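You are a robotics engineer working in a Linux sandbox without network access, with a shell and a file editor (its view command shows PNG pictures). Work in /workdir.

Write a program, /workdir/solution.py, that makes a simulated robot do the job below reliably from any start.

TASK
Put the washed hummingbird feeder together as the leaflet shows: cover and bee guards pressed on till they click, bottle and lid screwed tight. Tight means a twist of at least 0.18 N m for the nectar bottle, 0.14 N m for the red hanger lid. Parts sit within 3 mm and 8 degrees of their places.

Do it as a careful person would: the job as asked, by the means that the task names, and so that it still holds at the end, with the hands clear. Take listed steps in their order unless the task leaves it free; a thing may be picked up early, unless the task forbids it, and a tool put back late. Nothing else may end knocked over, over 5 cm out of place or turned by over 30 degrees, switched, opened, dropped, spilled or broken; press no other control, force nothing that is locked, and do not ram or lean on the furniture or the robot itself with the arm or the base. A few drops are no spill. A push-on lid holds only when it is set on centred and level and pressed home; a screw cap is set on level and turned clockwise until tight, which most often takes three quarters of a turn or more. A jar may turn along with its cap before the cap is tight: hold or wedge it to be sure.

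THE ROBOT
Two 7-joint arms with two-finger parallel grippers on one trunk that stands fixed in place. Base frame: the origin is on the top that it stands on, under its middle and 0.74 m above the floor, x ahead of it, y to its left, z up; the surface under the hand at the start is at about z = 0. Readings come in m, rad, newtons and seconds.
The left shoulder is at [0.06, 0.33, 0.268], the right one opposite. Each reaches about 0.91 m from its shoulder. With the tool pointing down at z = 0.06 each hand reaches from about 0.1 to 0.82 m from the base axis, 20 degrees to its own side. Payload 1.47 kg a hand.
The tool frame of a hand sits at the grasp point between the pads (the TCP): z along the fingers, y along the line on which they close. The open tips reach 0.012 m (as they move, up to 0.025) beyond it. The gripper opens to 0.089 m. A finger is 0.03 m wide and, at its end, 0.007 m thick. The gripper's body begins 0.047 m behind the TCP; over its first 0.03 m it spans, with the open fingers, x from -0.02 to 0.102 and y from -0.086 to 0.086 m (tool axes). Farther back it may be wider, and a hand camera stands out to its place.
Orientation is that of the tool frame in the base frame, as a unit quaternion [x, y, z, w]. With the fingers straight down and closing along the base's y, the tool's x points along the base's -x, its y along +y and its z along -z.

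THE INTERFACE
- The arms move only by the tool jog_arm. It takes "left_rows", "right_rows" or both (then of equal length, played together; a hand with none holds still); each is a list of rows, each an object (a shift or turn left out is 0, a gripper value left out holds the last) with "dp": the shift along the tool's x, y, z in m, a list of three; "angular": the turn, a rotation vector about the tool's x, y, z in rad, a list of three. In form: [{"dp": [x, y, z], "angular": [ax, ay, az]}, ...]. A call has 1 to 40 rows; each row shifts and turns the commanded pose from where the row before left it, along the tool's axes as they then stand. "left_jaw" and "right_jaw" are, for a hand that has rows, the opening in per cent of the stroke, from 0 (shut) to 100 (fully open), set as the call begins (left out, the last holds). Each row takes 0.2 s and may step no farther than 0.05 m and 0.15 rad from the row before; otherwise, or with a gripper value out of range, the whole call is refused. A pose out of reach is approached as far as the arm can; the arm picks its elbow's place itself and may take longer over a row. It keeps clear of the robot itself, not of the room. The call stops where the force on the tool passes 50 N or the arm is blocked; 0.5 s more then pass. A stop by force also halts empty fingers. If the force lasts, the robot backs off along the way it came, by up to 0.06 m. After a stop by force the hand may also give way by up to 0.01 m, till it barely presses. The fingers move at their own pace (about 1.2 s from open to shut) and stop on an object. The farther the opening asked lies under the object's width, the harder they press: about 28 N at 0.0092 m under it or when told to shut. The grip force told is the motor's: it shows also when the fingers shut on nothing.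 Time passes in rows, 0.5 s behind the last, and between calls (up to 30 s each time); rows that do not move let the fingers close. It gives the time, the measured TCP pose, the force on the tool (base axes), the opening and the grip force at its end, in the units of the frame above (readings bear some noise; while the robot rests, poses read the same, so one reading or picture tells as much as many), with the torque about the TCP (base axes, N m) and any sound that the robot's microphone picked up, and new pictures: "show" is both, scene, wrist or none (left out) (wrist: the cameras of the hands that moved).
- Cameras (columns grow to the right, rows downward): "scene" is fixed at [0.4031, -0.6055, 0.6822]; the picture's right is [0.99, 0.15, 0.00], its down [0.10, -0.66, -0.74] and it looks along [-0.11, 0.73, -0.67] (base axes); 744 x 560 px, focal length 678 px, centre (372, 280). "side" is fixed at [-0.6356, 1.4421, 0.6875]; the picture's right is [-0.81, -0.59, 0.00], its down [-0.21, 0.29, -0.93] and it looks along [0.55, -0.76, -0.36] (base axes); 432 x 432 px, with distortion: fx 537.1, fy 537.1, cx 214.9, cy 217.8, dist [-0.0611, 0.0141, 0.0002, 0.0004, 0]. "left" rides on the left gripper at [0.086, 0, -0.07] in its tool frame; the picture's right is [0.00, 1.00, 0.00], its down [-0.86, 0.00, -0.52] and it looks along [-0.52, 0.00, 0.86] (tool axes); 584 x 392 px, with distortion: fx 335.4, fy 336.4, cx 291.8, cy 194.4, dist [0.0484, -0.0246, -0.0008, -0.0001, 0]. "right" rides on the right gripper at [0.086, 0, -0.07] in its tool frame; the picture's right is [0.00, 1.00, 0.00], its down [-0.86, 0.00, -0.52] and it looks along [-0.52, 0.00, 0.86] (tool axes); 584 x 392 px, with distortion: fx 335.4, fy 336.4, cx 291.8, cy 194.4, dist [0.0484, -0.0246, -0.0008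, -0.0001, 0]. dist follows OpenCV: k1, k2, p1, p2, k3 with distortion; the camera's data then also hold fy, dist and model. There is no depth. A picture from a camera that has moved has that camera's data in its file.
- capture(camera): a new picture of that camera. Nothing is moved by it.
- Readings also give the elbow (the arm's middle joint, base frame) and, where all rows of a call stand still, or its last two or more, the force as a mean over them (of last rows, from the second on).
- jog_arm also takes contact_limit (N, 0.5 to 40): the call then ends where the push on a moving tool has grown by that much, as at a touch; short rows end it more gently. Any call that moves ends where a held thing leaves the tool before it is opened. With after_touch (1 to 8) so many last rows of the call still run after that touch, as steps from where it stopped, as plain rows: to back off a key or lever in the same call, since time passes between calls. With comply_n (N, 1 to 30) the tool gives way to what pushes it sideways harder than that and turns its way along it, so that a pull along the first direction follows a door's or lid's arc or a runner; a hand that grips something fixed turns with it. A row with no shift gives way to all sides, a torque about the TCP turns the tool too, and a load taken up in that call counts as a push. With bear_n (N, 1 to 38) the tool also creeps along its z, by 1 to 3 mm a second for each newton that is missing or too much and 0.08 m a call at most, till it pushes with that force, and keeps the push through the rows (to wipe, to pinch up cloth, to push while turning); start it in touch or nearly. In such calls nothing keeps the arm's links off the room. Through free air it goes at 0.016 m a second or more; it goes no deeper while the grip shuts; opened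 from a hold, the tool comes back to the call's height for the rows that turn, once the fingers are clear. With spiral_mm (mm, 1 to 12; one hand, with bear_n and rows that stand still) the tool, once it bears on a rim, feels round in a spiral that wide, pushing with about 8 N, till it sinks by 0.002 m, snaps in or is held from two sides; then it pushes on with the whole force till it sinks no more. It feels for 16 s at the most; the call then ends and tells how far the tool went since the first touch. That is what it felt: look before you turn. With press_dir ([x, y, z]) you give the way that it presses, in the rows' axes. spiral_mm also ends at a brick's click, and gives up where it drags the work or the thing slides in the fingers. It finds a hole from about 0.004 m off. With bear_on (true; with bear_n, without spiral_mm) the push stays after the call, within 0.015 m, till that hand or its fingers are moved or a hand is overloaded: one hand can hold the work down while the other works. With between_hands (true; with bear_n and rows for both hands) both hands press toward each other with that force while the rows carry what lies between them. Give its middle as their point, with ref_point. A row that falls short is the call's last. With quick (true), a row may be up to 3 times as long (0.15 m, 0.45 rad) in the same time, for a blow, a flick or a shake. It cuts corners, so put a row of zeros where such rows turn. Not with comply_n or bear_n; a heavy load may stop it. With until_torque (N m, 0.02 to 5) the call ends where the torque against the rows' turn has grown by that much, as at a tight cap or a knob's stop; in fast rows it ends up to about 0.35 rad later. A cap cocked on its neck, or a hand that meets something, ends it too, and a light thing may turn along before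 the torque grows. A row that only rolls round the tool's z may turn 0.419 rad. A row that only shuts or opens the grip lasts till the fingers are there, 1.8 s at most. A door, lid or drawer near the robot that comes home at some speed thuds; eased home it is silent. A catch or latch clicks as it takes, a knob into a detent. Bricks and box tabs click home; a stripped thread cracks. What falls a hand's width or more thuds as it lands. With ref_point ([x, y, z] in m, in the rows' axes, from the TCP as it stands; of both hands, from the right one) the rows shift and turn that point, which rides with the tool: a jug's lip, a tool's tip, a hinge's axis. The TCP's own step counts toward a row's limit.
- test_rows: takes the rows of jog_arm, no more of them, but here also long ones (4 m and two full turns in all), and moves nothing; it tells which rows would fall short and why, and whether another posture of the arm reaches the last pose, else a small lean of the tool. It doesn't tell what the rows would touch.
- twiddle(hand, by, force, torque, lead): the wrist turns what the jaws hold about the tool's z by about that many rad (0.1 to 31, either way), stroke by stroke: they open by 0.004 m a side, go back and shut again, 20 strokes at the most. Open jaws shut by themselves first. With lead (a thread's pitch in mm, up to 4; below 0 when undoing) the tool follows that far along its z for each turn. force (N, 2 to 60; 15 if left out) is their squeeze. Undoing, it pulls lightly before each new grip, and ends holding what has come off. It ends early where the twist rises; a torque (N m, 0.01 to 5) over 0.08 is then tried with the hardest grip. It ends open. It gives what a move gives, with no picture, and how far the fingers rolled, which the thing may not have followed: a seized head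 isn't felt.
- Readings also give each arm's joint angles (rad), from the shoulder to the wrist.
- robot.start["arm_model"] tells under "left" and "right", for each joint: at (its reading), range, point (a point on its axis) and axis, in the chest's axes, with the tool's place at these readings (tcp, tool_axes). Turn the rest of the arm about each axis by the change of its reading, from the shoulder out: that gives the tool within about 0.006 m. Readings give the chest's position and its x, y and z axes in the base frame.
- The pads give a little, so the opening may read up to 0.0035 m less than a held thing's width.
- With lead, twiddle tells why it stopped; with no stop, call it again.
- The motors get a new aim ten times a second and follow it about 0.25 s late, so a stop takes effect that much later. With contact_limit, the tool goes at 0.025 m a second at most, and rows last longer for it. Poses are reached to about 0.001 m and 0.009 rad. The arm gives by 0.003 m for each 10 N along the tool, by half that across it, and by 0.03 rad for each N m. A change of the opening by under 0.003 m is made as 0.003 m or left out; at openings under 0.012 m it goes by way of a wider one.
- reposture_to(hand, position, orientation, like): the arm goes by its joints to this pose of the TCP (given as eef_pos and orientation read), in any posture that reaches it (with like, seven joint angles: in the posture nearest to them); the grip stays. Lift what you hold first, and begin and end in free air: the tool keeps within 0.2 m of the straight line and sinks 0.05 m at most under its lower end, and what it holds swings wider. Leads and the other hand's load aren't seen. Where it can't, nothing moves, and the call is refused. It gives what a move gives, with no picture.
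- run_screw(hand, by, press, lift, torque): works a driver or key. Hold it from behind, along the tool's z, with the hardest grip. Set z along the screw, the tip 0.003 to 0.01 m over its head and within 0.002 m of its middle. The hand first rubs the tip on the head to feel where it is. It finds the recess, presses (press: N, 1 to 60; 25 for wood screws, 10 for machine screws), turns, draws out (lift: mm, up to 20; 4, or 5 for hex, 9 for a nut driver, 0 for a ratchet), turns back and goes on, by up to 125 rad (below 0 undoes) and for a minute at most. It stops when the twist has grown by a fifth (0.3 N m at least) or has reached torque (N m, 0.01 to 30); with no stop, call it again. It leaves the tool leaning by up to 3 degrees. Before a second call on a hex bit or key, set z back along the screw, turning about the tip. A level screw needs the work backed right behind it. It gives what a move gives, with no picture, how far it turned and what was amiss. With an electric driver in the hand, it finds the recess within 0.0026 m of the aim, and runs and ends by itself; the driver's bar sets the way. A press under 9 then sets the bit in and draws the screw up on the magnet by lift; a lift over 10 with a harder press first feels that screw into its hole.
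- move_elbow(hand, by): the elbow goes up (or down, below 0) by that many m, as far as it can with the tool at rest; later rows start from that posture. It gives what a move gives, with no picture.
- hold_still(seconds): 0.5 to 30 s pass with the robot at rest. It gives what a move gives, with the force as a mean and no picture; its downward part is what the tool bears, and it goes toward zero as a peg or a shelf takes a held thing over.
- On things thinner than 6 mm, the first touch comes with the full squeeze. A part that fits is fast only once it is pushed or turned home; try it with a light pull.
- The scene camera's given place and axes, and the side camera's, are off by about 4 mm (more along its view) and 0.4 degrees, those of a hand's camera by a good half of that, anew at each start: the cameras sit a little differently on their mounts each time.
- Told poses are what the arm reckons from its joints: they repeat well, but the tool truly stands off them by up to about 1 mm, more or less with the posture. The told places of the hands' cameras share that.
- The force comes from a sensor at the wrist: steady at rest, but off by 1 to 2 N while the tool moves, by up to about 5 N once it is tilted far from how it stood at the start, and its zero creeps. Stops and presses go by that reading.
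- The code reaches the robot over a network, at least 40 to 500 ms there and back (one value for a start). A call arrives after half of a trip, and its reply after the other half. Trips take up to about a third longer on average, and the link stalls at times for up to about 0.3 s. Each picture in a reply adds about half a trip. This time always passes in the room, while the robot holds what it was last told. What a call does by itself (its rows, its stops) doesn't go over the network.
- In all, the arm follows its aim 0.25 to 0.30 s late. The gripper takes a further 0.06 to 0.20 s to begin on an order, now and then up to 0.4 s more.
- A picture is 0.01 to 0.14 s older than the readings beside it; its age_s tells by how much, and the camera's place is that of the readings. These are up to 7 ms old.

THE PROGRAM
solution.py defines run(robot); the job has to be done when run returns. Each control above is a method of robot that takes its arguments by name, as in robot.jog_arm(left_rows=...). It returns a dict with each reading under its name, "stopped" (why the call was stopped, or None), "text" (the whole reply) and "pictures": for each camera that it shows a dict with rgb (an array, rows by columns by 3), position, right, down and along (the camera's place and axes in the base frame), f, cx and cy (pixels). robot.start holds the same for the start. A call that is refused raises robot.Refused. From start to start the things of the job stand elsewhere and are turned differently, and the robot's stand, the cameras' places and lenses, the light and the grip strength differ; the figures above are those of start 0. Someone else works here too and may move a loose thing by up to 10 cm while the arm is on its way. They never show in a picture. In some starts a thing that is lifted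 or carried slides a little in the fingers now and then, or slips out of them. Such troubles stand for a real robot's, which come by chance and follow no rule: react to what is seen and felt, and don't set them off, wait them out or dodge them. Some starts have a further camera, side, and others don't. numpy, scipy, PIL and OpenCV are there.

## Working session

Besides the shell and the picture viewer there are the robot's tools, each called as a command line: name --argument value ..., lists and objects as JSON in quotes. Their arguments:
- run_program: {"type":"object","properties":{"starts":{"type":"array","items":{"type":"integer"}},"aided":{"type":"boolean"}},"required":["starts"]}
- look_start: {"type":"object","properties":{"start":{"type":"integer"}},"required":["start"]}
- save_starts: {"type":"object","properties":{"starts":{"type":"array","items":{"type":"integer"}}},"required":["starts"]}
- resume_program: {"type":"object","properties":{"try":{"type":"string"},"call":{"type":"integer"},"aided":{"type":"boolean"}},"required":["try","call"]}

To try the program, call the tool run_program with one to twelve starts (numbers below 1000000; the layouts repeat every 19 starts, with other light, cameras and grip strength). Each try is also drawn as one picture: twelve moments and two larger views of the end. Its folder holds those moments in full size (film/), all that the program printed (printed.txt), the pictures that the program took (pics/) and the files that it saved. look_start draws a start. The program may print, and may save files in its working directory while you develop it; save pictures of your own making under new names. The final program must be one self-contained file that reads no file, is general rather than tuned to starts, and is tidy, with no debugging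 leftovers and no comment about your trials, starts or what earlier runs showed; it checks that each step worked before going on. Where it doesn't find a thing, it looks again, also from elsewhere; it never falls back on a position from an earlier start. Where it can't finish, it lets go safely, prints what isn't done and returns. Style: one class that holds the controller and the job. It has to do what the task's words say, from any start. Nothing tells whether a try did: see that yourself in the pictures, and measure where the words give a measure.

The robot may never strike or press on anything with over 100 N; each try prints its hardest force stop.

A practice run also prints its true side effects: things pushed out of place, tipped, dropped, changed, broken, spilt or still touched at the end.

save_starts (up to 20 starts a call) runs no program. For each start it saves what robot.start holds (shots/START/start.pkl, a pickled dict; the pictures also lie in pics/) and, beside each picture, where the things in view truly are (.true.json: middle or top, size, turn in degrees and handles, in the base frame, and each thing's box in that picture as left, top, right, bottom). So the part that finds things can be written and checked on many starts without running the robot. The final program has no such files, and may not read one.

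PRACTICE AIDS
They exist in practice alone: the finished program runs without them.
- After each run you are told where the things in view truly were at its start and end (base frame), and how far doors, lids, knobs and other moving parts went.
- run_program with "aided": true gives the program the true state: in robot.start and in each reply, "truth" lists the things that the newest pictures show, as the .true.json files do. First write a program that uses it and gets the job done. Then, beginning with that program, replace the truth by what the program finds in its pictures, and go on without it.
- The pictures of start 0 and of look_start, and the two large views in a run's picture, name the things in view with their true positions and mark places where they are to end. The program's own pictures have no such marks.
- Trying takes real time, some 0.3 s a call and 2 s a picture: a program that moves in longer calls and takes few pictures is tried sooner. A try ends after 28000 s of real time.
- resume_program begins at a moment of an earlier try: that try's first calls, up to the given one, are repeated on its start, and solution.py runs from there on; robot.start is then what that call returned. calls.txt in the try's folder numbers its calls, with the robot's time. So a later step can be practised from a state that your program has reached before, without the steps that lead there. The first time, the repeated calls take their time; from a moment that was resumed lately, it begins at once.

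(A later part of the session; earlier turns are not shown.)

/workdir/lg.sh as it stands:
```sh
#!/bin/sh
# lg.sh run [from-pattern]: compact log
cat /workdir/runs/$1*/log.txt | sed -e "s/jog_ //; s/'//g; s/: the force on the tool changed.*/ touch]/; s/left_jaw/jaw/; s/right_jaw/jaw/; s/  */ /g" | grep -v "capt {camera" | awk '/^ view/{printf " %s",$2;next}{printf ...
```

```bash
cd /workdir; W=175 ./lg.sh 036_start314 | sed -e 's/ T\[[^]]*\]//; s/ F\[[^,]*,[^,]*,/ F/' | awk '/attach guard/{n++} n>=2{print}' | grep -v "^[0-9]* t[0-9]* repo" | grep -E -B9 -A1 "##" | cut -c1-190 | head -90
```

```text
255 t510 {jaw: 0.0} l [555.6 204.7 26.9] yaw-210 z[-0.3 -0.1] F 0.1] gap14.8/27.4 
256 t511 l [555.6 204.7 26.9] yaw-210 z[-0.3 -0.1] F 0.2] gap14.8/28.2  v076
257 t513 l [555.2 204.8 46.5] yaw-210 z[-0.3 -0.1] F -0.2] gap14.8/27.8 
258 t515 l [555.6 204.7 86.3] yaw-210 z[-0.3 -0.1] F -0.1] gap14.8/27.7  v077
 inhand guard steady 0.36
 hold guard [555.5 204.6 59.4] r[ 0. 0. -0.1] true-own [ 0.5 -0.6 0.6] yaw -136.0 tilt 0
260 t518 l [273.6 -63.8 115.1] yaw68 z[-0.4 0.2] F -0.1] gap14.8/27.6  v078
 inhand guard steady -0.37
 hold guard [273.4 -63.8 88.2] r[ -0.2 0.2 -81.6] true-own [-0.4 -0.2 3.8] yaw 141.0 tilt 0
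## Setback in placing guard 3 of 4: the guard has slid in the fingers
262 t521 l [ 280.1 -160.1 86.7] yaw60 z[0. 0.2] F -0.3] gap14.8/27.9  v079
--
273 t542 {jaw: 0.0} l [ 279.2 -159.7 27.3] yaw60 z[0.1 0.1] F 0.4] gap14.8/28.1 
274 t544 l [ 279.2 -159.7 27.3] yaw60 z[0.1 0.1] F 0.5] gap14.8/28.0  v082
275 t545 l [ 280.3 -158.8 46. ] yaw60 z[0.1 0.1] F -0.1] gap14.8/27.9 
276 t547 l [ 279.5 -160. 87.1] yaw60 z[0.1 0.1] F -0.3] gap12.0/24.5  v083
 inhand guard steady 0.05
 hold guard [ 279.7 -159.7 59.8] r[-0. -0. 0.] true-own [ 0.3 -0.3 43.2] yaw 133.0 tilt 1
278 t550 l [274.1 -63.9 115.2] yaw68 z[-0.1 0.1] F -0.3] gap12.0/25.1  v084
 inhand guard steady -0.13
 hold guard [274.2 -63.6 87.9] r[-0. 0.1 8.1] true-own [-0.2 0.6 43.1] yaw 141.0 tilt 1
## Setback in placing guard 3 of 4: the guard has slid in the fingers
280 t553 l [ 280.2 -160.3 87.4] yaw60 z[0. 0.2] F -0.1] gap12.0/24.9  v085
--
 feeder cover [289.4 -25.6 22. ] r[ 0. 0. 68.] true-own [-0.4 -0.4 0. ] yaw 113.0 tilt 0
302 t590 l [274. -63.2 88.3] yaw68 z[-0.3 -0.4] F 0.0] gap14.4/28.2 
303 t592 {contact_limit: 2.5} l [273.9 -63.4 80.2] yaw68 z[-0.3 -0.4] F 0.7] gap14.4/27.7 ["stopped in row 6 (left hand) touch]
304 t593 {contact_limit: 2.5} l [273.9 -63.4 80.2] yaw68 z[-0.3 -0.4] F 0.8] gap14.4/27.3 ["stopped in row 2 (left hand) touch]
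305 t595 {press_dir: [0.007745354485851143, 0.0028195807996738813, 0.9999660291469924], bear_n: 5} l [274.1 -63.8 80.2] yaw68 z[-0.3 -0.4] F 4.6] T[0.02, -0.01, 0.0
306 t596 {contact_limit: 2.5} l [274. -63.7 80.2] yaw68 z[-0.3 -0.4] F 0.5] gap14.4/28.0 ["stopped in row 2 (left hand) touch]
307 t614 {press_dir: [0.007745354485851143, 0.0028195807996738813, 0.9999660291469924], bear_n: 8, spiral_mm: 3} l [274.4 -68.1 79.7] yaw67 z[ 0.2 -0.7] F 5.8] T[-0.
308 t615 {contact_limit: 2.5} l [273.1 -67.2 79.7] yaw68 z[ 0.3 -0.6] F 0.9] gap14.4/28.1 ["stopped in row 2 (left hand) touch]
309 t618 l [272.4 -66.6 99.5] yaw68 z[-0.1 -0.3] F -0.3] gap14.4/27.7 
## Setback in placing guard 3 of 4: the guard does not go into its place
310 t620 l [272.3 -65.7 159.4] yaw68 z[-0. -0.2] F -0.3] gap14.4/27.7 
--
 feeder cover [291.4 -32.3 22. ] r[ 0. 0. 66.] true-own [-0.4 -0.7 0. ] yaw 111.0 tilt 0
329 t653 l [274.6 -69.6 87.7] yaw66 z[0.2 0.1] F -0.4] gap14.4/27.7 
330 t655 {contact_limit: 2.5} l [275. -70. 80.1] yaw66 z[0.2 0.1] F 0.5] gap14.4/28.2 ["stopped in row 6 (left hand) touch]
331 t656 {contact_limit: 2.5} l [274.9 -70. 80.1] yaw66 z[0.2 0.1] F 0.3] gap14.4/28.2 ["stopped in row 3 (left hand) touch]
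332 t659 {press_dir: [-0.0033544386769181196, -0.002181586013031474, 0.9999919941797686], bear_n: 5} l [275.1 -70.4 80. ] yaw66 z[0.2 0.1] F 5.0] T[0.07, 0.03, 0.02
333 t660 {contact_limit: 2.5} l [274.9 -70.2 80.1] yaw66 z[0.1 0.2] F 0.3] gap14.4/28.3 ["stopped in row 2 (left hand) touch]
334 t677 {press_dir: [-0.0044452272349725895, -0.0005043661698393032, 0.9999899927347256], bear_n: 8, spiral_mm: 3} l [275.4 -73.9 79.9] yaw65 z[0.8 0.1] F 6.8] T[0.
335 t678 {contact_limit: 2.5} l [274.3 -73.3 79.8] yaw66 z[ 0.4 -0.2] F 0.8] gap14.4/27.9 ["stopped in row 2 (left hand) touch]
336 t681 l [273.1 -72.9 99.8] yaw66 z[0. 0.2] F -0.5] gap14.4/28.0 
## Setback in placing guard 3 of 4: the guard does not go into its place
337 t683 l [273.1 -73. 160.2] yaw66 z[0.1 0.2] F -0.5] gap14.4/28.0 
--
 feeder cover [291.3 -36.1 22. ] r[ 0. 0. 67.] true-own [-0.3 0.1 0. ] yaw 112.0 tilt 0
357 t718 l [275.4 -73.9 87.6] yaw67 z[0. 0.] F -0.5] gap16.8/27.6 
358 t720 {contact_limit: 2.5} l [275.4 -73.9 79.4] yaw67 z[0. 0.] F -0.1] gap16.8/27.7 ["stopped in row 6 (left hand) touch]
359 t721 {contact_limit: 2.5} l [275.2 -73.8 79.1] yaw67 z[0. 0.] F -0.7] gap14.4/28.3 ["stopped in row 3 (left hand) touch]
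360 t724 {press_dir: [0.0, 0.0, 1.0], bear_n: 5} l [275.6 -74.5 78.3] yaw67 z[ 0.1 -0.2] F 5.4] gap14.4/27.9 
361 t725 {contact_limit: 2.5} l [275.7 -74.5 78.3] yaw67 z[0. 0.] F 0.4] gap14.4/27.8 ["stopped in row 3 (left hand) touch]
362 t742 {press_dir: [0.0, 0.0, 1.0], bear_n: 8, spiral_mm: 3} l [275.6 -78.3 78.5] yaw66 z[ 0.8 -0.3] F 5.8] gap14.4/28.0 [the left tool went s
363 t743 {contact_limit: 2.5} l [274.5 -77.4 78.4] yaw67 z[ 0.4 -0. ] F 0.4] gap14.4/27.4 ["stopped in row 3 (left hand) touch]
364 t746 l [274.2 -76.6 97.9] yaw67 z[ 0.4 -0. ] F -0.4] gap14.4/28.0 
## Setback in placing guard 3 of 4: the guard does not go into its place
365 t748 l [273.5 -76.8 157.9] yaw67 z[0.2 0.3] F -0.4] gap14.4/27.5 
367 t751 l [ 279.9 -179.8 86.8] yaw60 z[ 0.2 -0. ] F -0.4] gap14.4/28.1  v104
 inhand guard steady -0.01
 hold guard [ 279.8 -180.1 60.2] r[ -0.1 0. -30. ] true-own [ 0.2 0.1 -2.2] yaw -121.0 tilt 89
368 t753 l [ 279.9 -180.1 47.1] yaw60 z[ 0.2 -0. ] F -0.2] gap14.4/28.4 
369 t756 {contact_limit: 3} l [ 280.6 -180. 25.3] yaw60 z[ 0.2 -0. ] F 0.4] gap14.4/27.7 ["stopped in row 13 (left hand) touch]
370 t758 {jaw: 33.75} l [ 280.6 -180. 25.2] yaw60 z[ 0.2 -0. ] F -0.2] gap29.5/0.1 
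371 t759 l [ 279.8 -179.6 84.9] yaw60 z[ 0.2 -0.1] F -0.4] gap29.5/0.0 
## Not done: placing guard 3 of 4, placing guard 4 of 4, placing seal 1 of 1, placing bottle 1 of 1, screwing the bottle tight, placing lid 1 of 1, screwing the lid tight
cpu 40.834380188000004
```

```bash
cd /workdir && ls && wc -l src/* && cat build.sh && cat src/00_head*
```

```text
base.py
build.sh
cal3.pkl
cal8.pkl
calib1.py
cam.py
crop.py
dev.py
devlib.py
e1.py
e2.py
e3.py
e4.py
ed.py
ev.sh
feeder.py
fing.py
geo.py
holds.py
inj.json
kin.py
kin.sh
lay.py
lg.sh
meas.py
meas2.py
mkinj.py
mont.py
off.py
p.py
p1.py
p2.py
pics
runs
shots
solution.py
src
src_021
src_022
src_026
src_032
src_033
src_036
start0
stcall.py
t1.py
t10.py
t11.py
t12.py
t13.py
t14.py
t14b.py
t15.py
t16.py
t17.py
t18.py
t19.py
t2.py
t20.py
t21.py
t22.py
t23.py
t24.py
t25.py
t26.py
t27.py
t3.py
t4.py
t5.py
t6.py
t7.py
t8.py
t9.py
t_det.py
t_kin.py
t_leaf.py
t_plan.py
t_sig.py
truth.py
x1.py
x2.py
x3.py
x4.py
x5.py
x6.py
x7.py
xb.py
xi.py
xp.py
xr.py
xt.py
   285 src/00_head.py
   106 src/10_arm.py
    92 src/15_room.py
   198 src/20_move.py
   230 src/30_see.py
   307 src/40_find.py
   275 src/50_hold.py
   416 src/60_steps.py
     2 src/90_run.py
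  1911 total
#!/bin/sh
# build.sh            -> final solution.py ; build.sh tail.py -> dev version
cd /workdir; cat src/[0-8]*.py > feeder.py; cat feeder.py dev.py > devlib.py
if [ -n "$1" ]; then cat devlib.py "$@" > solution.py; else cat feeder.py src/9*.py > solution.py; fi
python3 -c "import ast;ast.parse(open('/workdir/solution.py').read())"
"""Puts the hummingbird feeder together as its leaflet shows.

Lengths are in metres, angles in radians. A pose is a pair (position, rotation
matrix). The origin of a part is the middle of its underside; that of the
bottle is the middle of its neck's mouth, with z along its axis.
"""
import re
from collections import Counter
from contextlib import suppress
from functools import lru_cache, partial
from itertools import count, islice, permutations, product
from types import SimpleNamespace

import cv2
import numpy as np
from scipy.ndimage import map_coordinates, maximum_filter
from scipy.spatial import Delaunay
from scipy.spatial.distance import cdist
from scipy.spatial.transform import Rotation

HANDS = ("left", "right")
UP = np.array([0.0, 0.0, 1.0])
STROKE = 0.0889
DEGREE = np.pi / 180
STROKE_TURN = 4.4


def other_hand(hand):
    return HANDS[hand == "left"]


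def turn(vector):
    """The rotation matrix of a rotation vector."""
    return Rotation.from_rotvec(np.array(vector, float)).as_matrix()


def turn_between(first, second):
    """The rotation vector, in base axes, that takes one rotation to another."""
    return Rotation.from_matrix(second @ first.T).as_rotvec()


def heading(yaw, tilt=0.0):
    """A tool with its camera toward yaw, pointing down or tilted toward yaw."""
    return turn(yaw * UP) @ np.diag([1.0, -1.0, -1.0]) @ turn([0, tilt, 0])


def level(angle):
    """The level unit vector at this azimuth."""
    return np.array([np.cos(angle), np.sin(angle), 0.0])


def azimuth(vector):
    return np.arctan2(vector[1], vector[0])


def wrapped(angle, period=2 * np.pi):
    return (angle + period / 2) % period - period / 2


def apart(first, second):
    """The distance of two points as seen from above."""
    return float(np.hypot(first[0] - second[0], first[1] - second[1]))


def placed(pose, points):
    return np.asarray(points) @ pose[1].T + pose[0]


def chained(first, second):
    return placed(first, second[0]), first[1] @ second[1]


def inverse(pose):
    return -pose[1].T @ pose[0], pose[1].T


def raised(pose, by, way=UP):
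    return pose[0] + by * way, pose[1]


def stood_off(tool, by):
    """A tool pose raised and, as far as it is tilted, drawn back."""
    return tool[0] + by * UP - 0.03 * tool[1][:, 2] * [1, 1, 0], tool[1]


def is_close(first, second, distance, angle):
    return (np.linalg.norm(first[0] - second[0]) < distance
            and np.linalg.norm(turn_between(first[1], second[1])) < angle)


def rings(*profile, about=(0, 0), points=48):
    """Points on level circles, each given as (radius, height) in millimetres."""
    angles = np.linspace(0, 2 * np.pi, points, endpoint=False)
    return 1e-3 * np.vstack([
        np.c_[about[0] + radius * np.cos(angles), about[1] + radius * np.sin(angles),
              np.full(points, height)]
        for radius, height in profile])


def grid(xs, ys, zs):
    return np.array(list(product(xs, ys, zs)), float)


def on_sheet(spots):
    """Spots of the leaflet's sheet, in millimetres, as points of the leaflet."""
    return 1e-3 * np.array(spots) @ np.array([(1, 0, 0), SHEET]) - [0, LEAFLET[1], 0]


def middle(pose, kind):
    return placed(pose, [0, 0, 0.065 if kind == "bottle" else 0.005])


@lru_cache(maxsize=None)
def bulk_points(kind):
    """Points on the edges of the cylinders that enclose a part."""
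    return np.vstack([rings((1e3 * radius, 1e3 * low), (1e3 * radius, 1e3 * high), points=24)
                      for radius, low, high in BULK[kind]])


def tipped(yaw, tilt):
    """The rotation of a part that has tipped over, so that its underside faces toward yaw."""
    return turn(yaw * UP) @ turn([0, -tilt, 0])


def resting(kind, spot, rotation):
    """The pose of a part that touches the table, turned so, with its middle over a spot."""
    position = spot - middle((0, rotation), kind)
    return np.r_[position[:2], -(bulk_points(kind) @ rotation[2]).min()], rotation


def settled(kind, pose):
    """The pose in which a part comes to rest when it is let go like this on the table."""
    axis = pose[1][:, 2]
    tilt = np.arccos(np.clip(axis[2], -1, 1))
    rest = min(RESTS.get(kind, (0,)), key=lambda rest: abs(rest * DEGREE - tilt)) * DEGREE
    return resting(kind, middle(pose, kind), turn((rest - tilt) * np.cross(UP, level(azimuth(axis)))) @ pose[1])


def is_toppled(kind, pose):
    return kind in RIGHTING and pose[1][2, 2] < 0.9


def grip_for(kind, pose):
    return GRIPS["hub" if kind == "flower" and pose[1][2, 2] < -0.9 else kind]


def tip_depth(gap):
    """How far the finger tips reach beyond the TCP; the fingers swing on links."""
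    return np.sqrt(0.055 ** 2 - (gap / 2 - 0.009) ** 2) - 0.0297


# The hand camera's nominal place in the tool frame.
MOUNT = (np.array([0.086, 0.0, -0.0704]), turn([0, -0.5434, 0]) @ turn(np.pi / 2 * UP))

# The edges of an open finger as its camera sees them, from the middle of the
# pad's lower edge: first end, second end, number of samples.
FINGER_EDGES = (
    ((0.015, 0.0025, -0.00115), (0.015, 0.0065, -0.00115), 6),
    ((0.015, 0.00797, -0.002), (0.015, 0.00797, -0.015), 10),
    ((0.012, 0.00095, 0.0), (-0.009, 0.00095, 0.0), 12),
    ((-0.015, 0.0006, -0.006), (-0.015, 0.0006, -0.028), 10))

# What each kind of part looks like: the mix of red, green and blue in which it outshines
# its ground, and what makes up its outline: convex solids, holes right through it, and rims
# with the side on which the part lies. Bores (radius, height, side) tell which way up it is.
RED, GREEN, YELLOW = (1, -1, 0), (-1, 1, 0), (0.3, 0.7, -1)
WHITE, BLACK, CLEAR, BLUISH = (0, 0.3, 0.7), (-1, 0, 0), (-0.7, 0, 1.1), (-1, 0, 1.1)
LOOKS = {
    "basin": dict(colour=CLEAR, contrast=4, solids=[rings((62, 0), (62, 3.5)), rings((56, 3.5), (56, 30))],
                  rims=[(rings((56, 30)), 1), (rings((53, 30)), -1)]),
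    "rim": dict(colour=CLEAR, contrast=4, rims=[(rings((56, 30)), 1), (rings((53, 30)), -1)]),
    "perch": dict(colour=GREEN, solids=[rings((60.5, 0), (60.5, 13.7))],
                  holes=[rings((57, 0)), rings((57, 13.7))],
                  rims=[(rings((85.2, 2.5)), 1), (rings((79.6, 2.5)), -1)]),
    "rail": dict(colour=GREEN, rims=[(rings((85.2, 6)), 1), (rings((79.6, 6)), -1)]),
    "cover": dict(colour=RED, solids=[rings((60.3, 0), (60.3, 11.7), (59, 13))]),
    "flower": dict(colour=WHITE, solids=[
        rings((9.3, 8.7), (9.3, 11), about=7.9 * level(k * 72 * DEGREE), points=24) for k in range(5)],
        bores=[(4.8, 11, 1), (4.3, 0, -1)]),
    "guard": dict(colour=YELLOW, solids=[rings((7.6, 0), (7.5, 9.5), (6.6, 11.5), (4, 14.3), points=24)],
                  bores=[(1.4, 14.3, 1), (4.3, 0.5, -1)]),
    "seal": dict(colour=BLACK, contrast=4.5, solids=[rings((15.5, 0), (15.5, 6))],
                 holes=[rings((10, 0)), rings((10, 6))]),
    "bottle": dict(colour=BLUISH, contrast=3, solids=[
        rings((15.5, 0), (15.5, 19)), rings((15.5, 19), (28, 35), (28, 102)), rings((25, 102), (25, 112))]),
    "lid": dict(colour=RED, solids=[rings((29.1, 0), (29.1, 12), (28, 15), (8, 20))]),
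}

# The perch's band and rail, cut into convex pieces.
PERCH_PIECES = [rings(*product(radii, heights), points=24).reshape(4, 24, 3)[:, [k - 1, k]].reshape(-1, 3)
                for radii, heights in (((57, 61), (0, 14)), ((79.5, 86), (-1, 5))) for k in range(24)]

# How each kind stands out on a map of the table: the radii between which it shows its
# colour and between which the table does, its height there, and the least excess.
# Larger kinds come first.
BLOBS = dict(
    cover=((0.022, 0.055), (0.068, 0.082), 0.013, 0.6), lid=((0, 0.025), (0.038, 0.052), 0.015, 0.7),
    perch=((0.056, 0.062), (0.03, 0.05), 0.008, 0.22), basin=((0, 0.055), (0.068, 0.085), 0.015, 0.14),
    bottle=((0, 0.026), (0.06, 0.075), 0.028, 0.25), flower=((0.005, 0.014), (0.022, 0.032), 0.01, 0.45),
    guard=((0, 0.006), (0.014, 0.022), 0.008, 0.35), seal=((0.01, 0.015), (0.02, 0.027), 0.004, 0.6))

# How many there are of each kind, and the cylinders that enclose one: radius,
# lower end, upper end.
COUNT = dict(basin=1, perch=1, cover=1, flower=4, guard=4, seal=1, bottle=1, lid=1)
BULK = dict(basin=[(0.062, 0, 0.004), (0.056, 0, 0.030)], perch=[(0.086, 0, 0.005), (0.061, 0, 0.014)],
            cover=[(0.0605, 0, 0.013), (0.045, 0, 0.031)], flower=[(0.017, 0.0085, 0.011), (0.008, 0, 0.011)],
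            guard=[(0.0076, 0, 0.0105), (0.005, 0, 0.0145)], seal=[(0.0155, 0, 0.006)],
            bottle=[(0.028, 0.022, 0.112), (0.0155, 0, 0.022)],
            lid=[(0.0295, 0, 0.015), (0.012, 0, 0.028), (0.001, 0, 0.037)])

# The tilts at which parts can rest on the table, the usual one first, and the turn
# that brings a toppled one to the next better of them; both in degrees.
RESTS = dict(flower=(0, 180), guard=(0, 180, 90, 140), seal=(0, 90), bottle=(90,), lid=(0, 143, 90))
RIGHTING = dict(flower=95, guard=75, seal=75, lid=90)

# How each kind is gripped: the height of the finger tips over its underside, the
# opening on the way to it, the opening asked for, the opening that then results,
# and how far over the grip the hand stays on its way there and back. A flower that
# lies on its face is gripped by its hub.
GRIPS = {kind: SimpleNamespace(tips=tips, open=wide, shut=shut, width=width, over=over)
         for kind, (tips, wide, shut, width, over) in dict(
             basin=(0.015, 0.022, 0, 0.0053, 0.09), perch=(0.007, 0.02, 0, 0.0053, 0.1),
             cover=(0.015, 0.052, 0, 0.04, 0.07), flower=(0.002, 0.046, 0.026, 0.0304, 0.06),
             hub=(0.0037, 0.046, 0, 0.016, 0.06),
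             guard=(0.0015, 0.03, 0, 0.015, 0.06), seal=(0.0015, 0.045, 0, 0.0155, 0.06),
             bottle=(0, 0.08, 0, 0.056, 0.08), lid=(0.002, 0.08, 0, 0.0586, 0.07)).items()}

# The grip on the cover's socket, above the flowers, and how far the feeder is tipped by it.
SOCKET = SimpleNamespace(tips=0.0457, open=0.05, width=0.04)
TIPPING = 54 * DEGREE

# How each kind is fitted. Its heights on the feeder: from where the feeder is looked
# at, where it may first touch, where the hand stops with it (give or take the play),
# and where it is when home. Then the opening that lets it go.
SEATS = {kind: SimpleNamespace(over=over, entry=entry, stop=stop, play=play, home=home, open=wide)
         for kind, (over, entry, stop, play, home, wide) in dict(
             perch=(0.065, 0.03, 0.0205, 0.0045, 0.0035, 0.014), cover=(0.09, 0.03, 0.023, 0.003, 0.022, 0.052),
             flower=(0.088, 0.053, 0.034, 0.003, 0.034, 0.039), guard=(0.088, 0.053, 0.0466, 0.002, 0.0454, 0.024),
             seal=(0.086, 0.0505, 0.048, 0.003, 0.035, 0.036), bottle=(0.072, 0.0515, 0.0473, 0.002, 0.04, 0.08),
             lid=(0.187, 0.152, 0.1474, 0.002, 0.141, 0.08)).items()}

# The pushes, in rising order, under which a part is to click home.
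PRESSES = dict(cover=(30, 38), guard=(18, 24, 30))

# How a part is screwed. The TCP's heights: for the strokes, where the palm meets the
# part once that is home, and for the tightening. Then the push that holds the feeder
# to the table meanwhile, and the twists that are reached.
SCREWS = dict(bottle=SimpleNamespace(stroke=0.14, palm=0.1055, firm=0.1055, push=30, twists=(0.3, 0.35)),
              lid=SimpleNamespace(stroke=0.1708, palm=0.1315, firm=0.165, push=16, twists=(0.2, 0.26)))

# Balls (x, y, z, radius) that enclose a finger, from the middle of its pad's lower
# edge, the rest of the hand, from the TCP, and the pole between the arms.
FINGER = np.vstack([
    np.c_[grid((-0.0115, -0.004, 0.004, 0.0115), (0.0035,), (-0.003, -0.009, -0.015)), [0.0045] * 12],
    np.c_[grid((-0.008, 0.008), (0.007,), (-0.026, -0.038)), [0.01] * 4],
    [(0, 0.016, -0.055, 0.018), (0, 0.02, -0.072, 0.022)]])
HAND = np.vstack([
    np.c_[grid((0,), (-0.02, 0.02), (-0.073,)), [0.028] * 2],
    np.c_[grid((0,), (-0.022, 0.022), (-0.1, -0.13)), [0.042] * 4],
    [(0, 0, -0.165, 0.05), (0, 0, -0.205, 0.052), (-0.053, 0, -0.11, 0.032),
     (0.088, 0, -0.076, 0.026), (0.064, 0, -0.098, 0.018)]])
POLE = np.vstack([
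    [(0, 0, 0.02, 0.055), (0, 0, 0.07, 0.055), (0.04, 0, 0.09, 0.035), (-0.06, 0, 0.1, 0.045)],
    np.linspace((0, 0, 0.12, 0.03), (-0.16, 0, 0.8, 0.03), 18)])

# The middles of the tops of the cover's four ports.
PORTS = rings((41, 31), points=4)

# The leaflet: half its width and depth, its height, and the way its sheet rises
# from its foot; then red and blank spots on the sheet (across, up; millimetres).
LEAFLET = np.array([0.21, 0.0965, 0.265])
SHEET = np.array([0, np.cos(62 * DEGREE), np.sin(62 * DEGREE)])
RED_SPOTS = ((50, 233), (150, 218), (-150, 130), (-75, 115), (-25, 113), (50, 120), (150, 120),
             (150, 157), (-101, 84), (-101, 35), (101, 48))
BLANK_SPOTS = ((-175, 30), (-175, 75), (-35, 30), (-35, 75), (30, 30), (175, 30), (175, 75),
               (10, 150), (100, 150), (175, 285))

# The work place on the table, as a map.
MAP_CORNER, MAP_SIZE = np.array([-0.15, -0.8]), np.array([1.2, 1.6])


class Setback(Exception):
    """A step did not work; it may be tried again."""
```

```bash
cd /workdir && cat src/10_arm* src/15_room*
```

```text
class FeederJob:
    """The controller of both arms and the assembly that they do."""

    TRIES = 8

    def __init__(self, robot):
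        self.robot = robot
        self.readings = dict(robot.start)
        self.chains = {hand: self.read_chain(hand) for hand in HANDS}
        self.stand = np.vstack([POLE] + [self.column_balls(hand) for hand in HANDS])
        self.mounts = {hand: MOUNT for hand in HANDS}
        self.held = {hand: None for hand in HANDS}
        self.calibrations = {hand: [] for hand in HANDS}
        self.barred = {hand: [] for hand in HANDS}
        self.aims = {}
        self.grips_tried = []
        self.parts = []
        self.tabletop = []
        self.numbers = count()
        self.missed = {}
        self.leaflet = self.wall = None
        self.clicked = False
        pictures = robot.start["pictures"]
        self.first_views = {name: self.view(pictures[name], name if name in HANDS else None)
                            for name in ("side", "scene", *HANDS) if name in pictures}

    # ---------------------------------------------------------------- readings

    def call(self, control, **arguments):
        """Run one control of the robot, keep what it reads and hears, and watch what the hands hold."""
        reply = getattr(self.robot, control)(**arguments)
        self.readings.update(reply)
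        for sounds in re.findall(r"^heard:.*", reply["text"], re.MULTILINE):
            for sound in re.findall("snap|click|pop", sounds):
                self.clicked = sound != "pop"
        for hand, part in self.held.items():
            if part and self.gap(hand) < part.grip.width - min(0.0035, 0.6 * part.grip.width):
                self.forget(part)
                raise Setback(f"the {part.kind} slipped out of the {hand} hand")
        return reply

    def tool(self, hand):
        return (np.array(self.readings[hand + "_eef_pos"], float),
                Rotation.from_quat(self.readings[hand + "_orientation"]).as_matrix())

    def joints(self, hand):
        return np.array(self.readings[hand + "_joint angles"], float)

    def gap(self, hand):
        return float(np.clip(self.readings[hand + "_finger_gap"], 0, STROKE))

    def load(self, hand):
        """The weight that a resting tool bears, but for the sensor's zero."""
        return -self.readings[hand + "_contact_force"][2]

    # -------------------------------------------------------------- kinematics

    def read_chain(self, hand):
        """An arm's joints and tool in the base frame, as they stand at the start."""
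        model = self.readings["arm_model"][hand]
        chest = np.array(self.readings["chest position"]), np.array(self.readings["chest axes"]).T
        axes = np.array(model["axis"]) @ chest[1].T
        axes /= np.linalg.norm(axes, axis=1, keepdims=True)
        rotation = Rotation.from_matrix(chest[1] @ np.array(model["tool_axes"]).T).as_matrix()
        return SimpleNamespace(
            angles=np.array(model["at"]), limits=np.array(model["range"]), axes=axes,
            points=placed(chest, model["point"]), crosses=[np.cross(np.eye(3), axis) for axis in axes],
            tool=(placed(chest, model["tcp"]), rotation))

    def shoulder(self, hand):
        return self.chains[hand].points[0]

    def forward(self, hand, joints):
        """The tool's pose, and a point and the axis of each joint, at these angles."""
        chain = self.chains[hand]
        shift, rotation, points, axes = np.zeros(3), np.eye(3), [], []
        for point, axis, cross, angle in zip(chain.points, chain.axes, chain.crosses, joints - chain.angles):
            points.append(rotation @ point + shift)
            axes.append(rotation @ axis)
            rotation = rotation @ (np.eye(3) + np.sin(angle) * cross + (1 - np.cos(angle)) * cross @ cross)
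            shift = points[-1] - rotation @ point
        return chained((shift, rotation), chain.tool), np.array(points), np.array(axes)

    def solve(self, hand, pose, swivel=0.0, near=None):
        """Joint angles for a pose, elbow up and well inside their ranges, or None."""
        chain = self.chains[hand]
        if near is None:
            out = azimuth(pose[0] - 0.2 * pose[1][:, 2] - self.shoulder(hand))
            joints = np.array([out * np.sign(chain.axes[0, 2]) - 0.8 * swivel, 0, swivel, 1.8, 0, 1.2, 0])
            (_, rotation), _, axes = self.forward(hand, joints)
            joints[6] = azimuth(rotation.T @ pose[1][:, 0]) * np.sign(axes[6] @ rotation[:, 2])
        else:
            joints = np.array(near)
        free = [0, 1, 3, 4, 5, 6]
        for _ in range(40):
            (position, rotation), points, axes = self.forward(hand, joints)
            error = np.r_[pose[0] - position, 0.3 * turn_between(rotation, pose[1])]
            if np.linalg.norm(error) < 3e-4:
                joints[6] = wrapped(joints[6])
                room = np.minimum(joints - chain.limits[:, 0], chain.limits[:, 1] - joints)
                return joints if room.min() > 0.12 and joints[1] > -1.3 and joints[3] > 0.5 else None
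            slopes = np.r_[np.cross(axes, position - points).T, 0.3 * axes.T][:, free]
            step = np.linalg.solve(slopes.T @ slopes + 1e-4 * np.eye(6), slopes.T @ error)
            joints[free] += step / max(1, np.abs(step).max() / 0.4)
        return None

    # --------------------------------------------------------------- clearance

    @staticmethod
    def hand_balls(tool, gap):
        finger = FINGER + [0, gap / 2, tip_depth(gap), 0]
        balls = np.r_[finger, finger * [1, -1, 1, 1], HAND]
        return np.c_[placed(tool, balls[:, :3]), balls[:, 3]]

    @staticmethod
    def part_balls(kind, pose):
        points = bulk_points(kind)
        return np.c_[placed(pose, points), np.zeros(len(points))]

    def column_balls(self, hand):
        return np.linspace([*self.shoulder(hand)[:2], 0.005, 0.064], [*self.shoulder(hand), 0.054], 10)

    def arm_balls(self, hand, joints):
        """The tool's pose at these angles, and balls round the links that move."""
        tool, points, axes = self.forward(hand, joints)
        shoulder, upper, elbow, wrist = points[1:5]
        bulges = 0.062 * np.sign(axes[0, 2]) * axes
        fore = wrist + axes[4] * (axes[4] @ (elbow - wrist))
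        middle, lower = (shoulder + upper) / 2, (fore + wrist) / 2
        centres = [shoulder + bulges[1], (shoulder + middle) / 2 + bulges[1], middle, upper,
                   elbow - bulges[3], fore - bulges[3] / 2, (fore + lower) / 2, lower,
                   (lower + wrist) / 2 - bulges[5], wrist - bulges[5], wrist, points[6] - 0.1 * tool[1][:, 2]]
        return tool, np.c_[centres, np.full(len(centres), 0.062)]

    def robot_balls(self, hand, joints=None):
        """Balls round an arm, its hand and what that holds."""
        tool, arm = self.arm_balls(hand, self.joints(hand) if joints is None else joints)
        part = self.held[hand]
        load = [self.part_balls(part.kind, chained(tool, part.in_hand))] if part else []
        return np.vstack([arm, self.hand_balls(tool, self.gap(hand)), *load])

    @staticmethod
    def between(first, second):
        """The least distance between two sets of balls."""
        return float((cdist(first[:, :3], second[:, :3]) - first[:, 3:] - second[:, 3]).min())

    def from_leaflet(self, points):
        """How far points are from the leaflet and from the wall that it stands against."""
        if self.leaflet is None:
            return np.full(len(points), np.inf)
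        local = placed(inverse(self.leaflet), points)
        front = (local + [0, LEAFLET[1], 0]) @ np.cross([1, 0, 0], SHEET)
        side = np.abs(local[:, 0]) - LEAFLET[0]
        profile = np.maximum(front, local[:, 2] - LEAFLET[2])
        sheet = np.hypot(np.maximum(side, 0), np.maximum(profile, 0)) + np.minimum(np.maximum(side, profile), 0)
        return np.minimum(sheet - 0.008, self.wall[1] - points @ self.wall[0])

    def note_leaflet(self, pose):
        """Enter the leaflet, and the wall: that is behind it, and behind the arms as they stand."""
        toward = level(azimuth(pose[1][:, 1]) - wrapped(azimuth(pose[1][:, 1]), np.pi / 2))
        rear = placed(pose, grid((-1, 1), (1,), (0,)) * LEAFLET) @ toward
        arms = np.vstack([self.robot_balls(hand) for hand in HANDS])
        self.leaflet, self.wall = pose, (toward, max(*rear, *(arms[:, :3] @ toward + arms[:, 3])))

    def from_parts(self, points, skip=()):
        """How far points are from the parts that no hand holds."""
        distances = np.full(len(points), np.inf)
        for part in self.parts:
            if part not in skip and part not in self.held.values():
                local = (points - part.pose[0]) @ part.pose[1]
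                reach = np.hypot(local[:, 0], local[:, 1])
                for radius, low, high in BULK[part.kind]:
                    beside, beyond = reach - radius, np.maximum(low - local[:, 2], local[:, 2] - high)
                    outside = np.hypot(np.maximum(beside, 0), np.maximum(beyond, 0))
                    distances = np.minimum(distances, outside + np.minimum(np.maximum(beside, beyond), 0))
        return distances

    def room(self, balls, skip=()):
        """How much room balls have from the parts, the leaflet, the wall, the robot's stand
        and, but for the small ones of the finger tips, the table."""
        table = np.where(balls[:, 3] > 0.015, balls[:, 2], np.inf)
        things = np.min([self.from_parts(balls[:, :3], skip), self.from_leaflet(balls[:, :3]), table], axis=0)
        return min((things - balls[:, 3]).min(), self.between(balls, self.stand))

    def arm_room(self, arm):
        """How much room the links have; those at the shoulder sit on the stand."""
        return min(self.room(arm[3:]), (self.from_leaflet(arm[:3, :3]) - arm[:3, 3]).min())

    def leeway(self, hand, joints, balls):
        """How much room an arm has from itself and, as it were, from the postures that it could not reach."""
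        barred = [0.1 * np.abs(joints - other)[:6].max() - 0.01 for other in self.barred[hand]]
        return min([self.between(balls[:3], balls[8:]), *barred])

    def passage(self, hand, joints):
        """How much room an arm has in this posture, from the table and from itself too."""
        balls = self.robot_balls(hand, joints)
        return min(self.arm_room(balls), (balls[:, 2] - balls[:, 3]).min(), self.leeway(hand, joints, balls))
```

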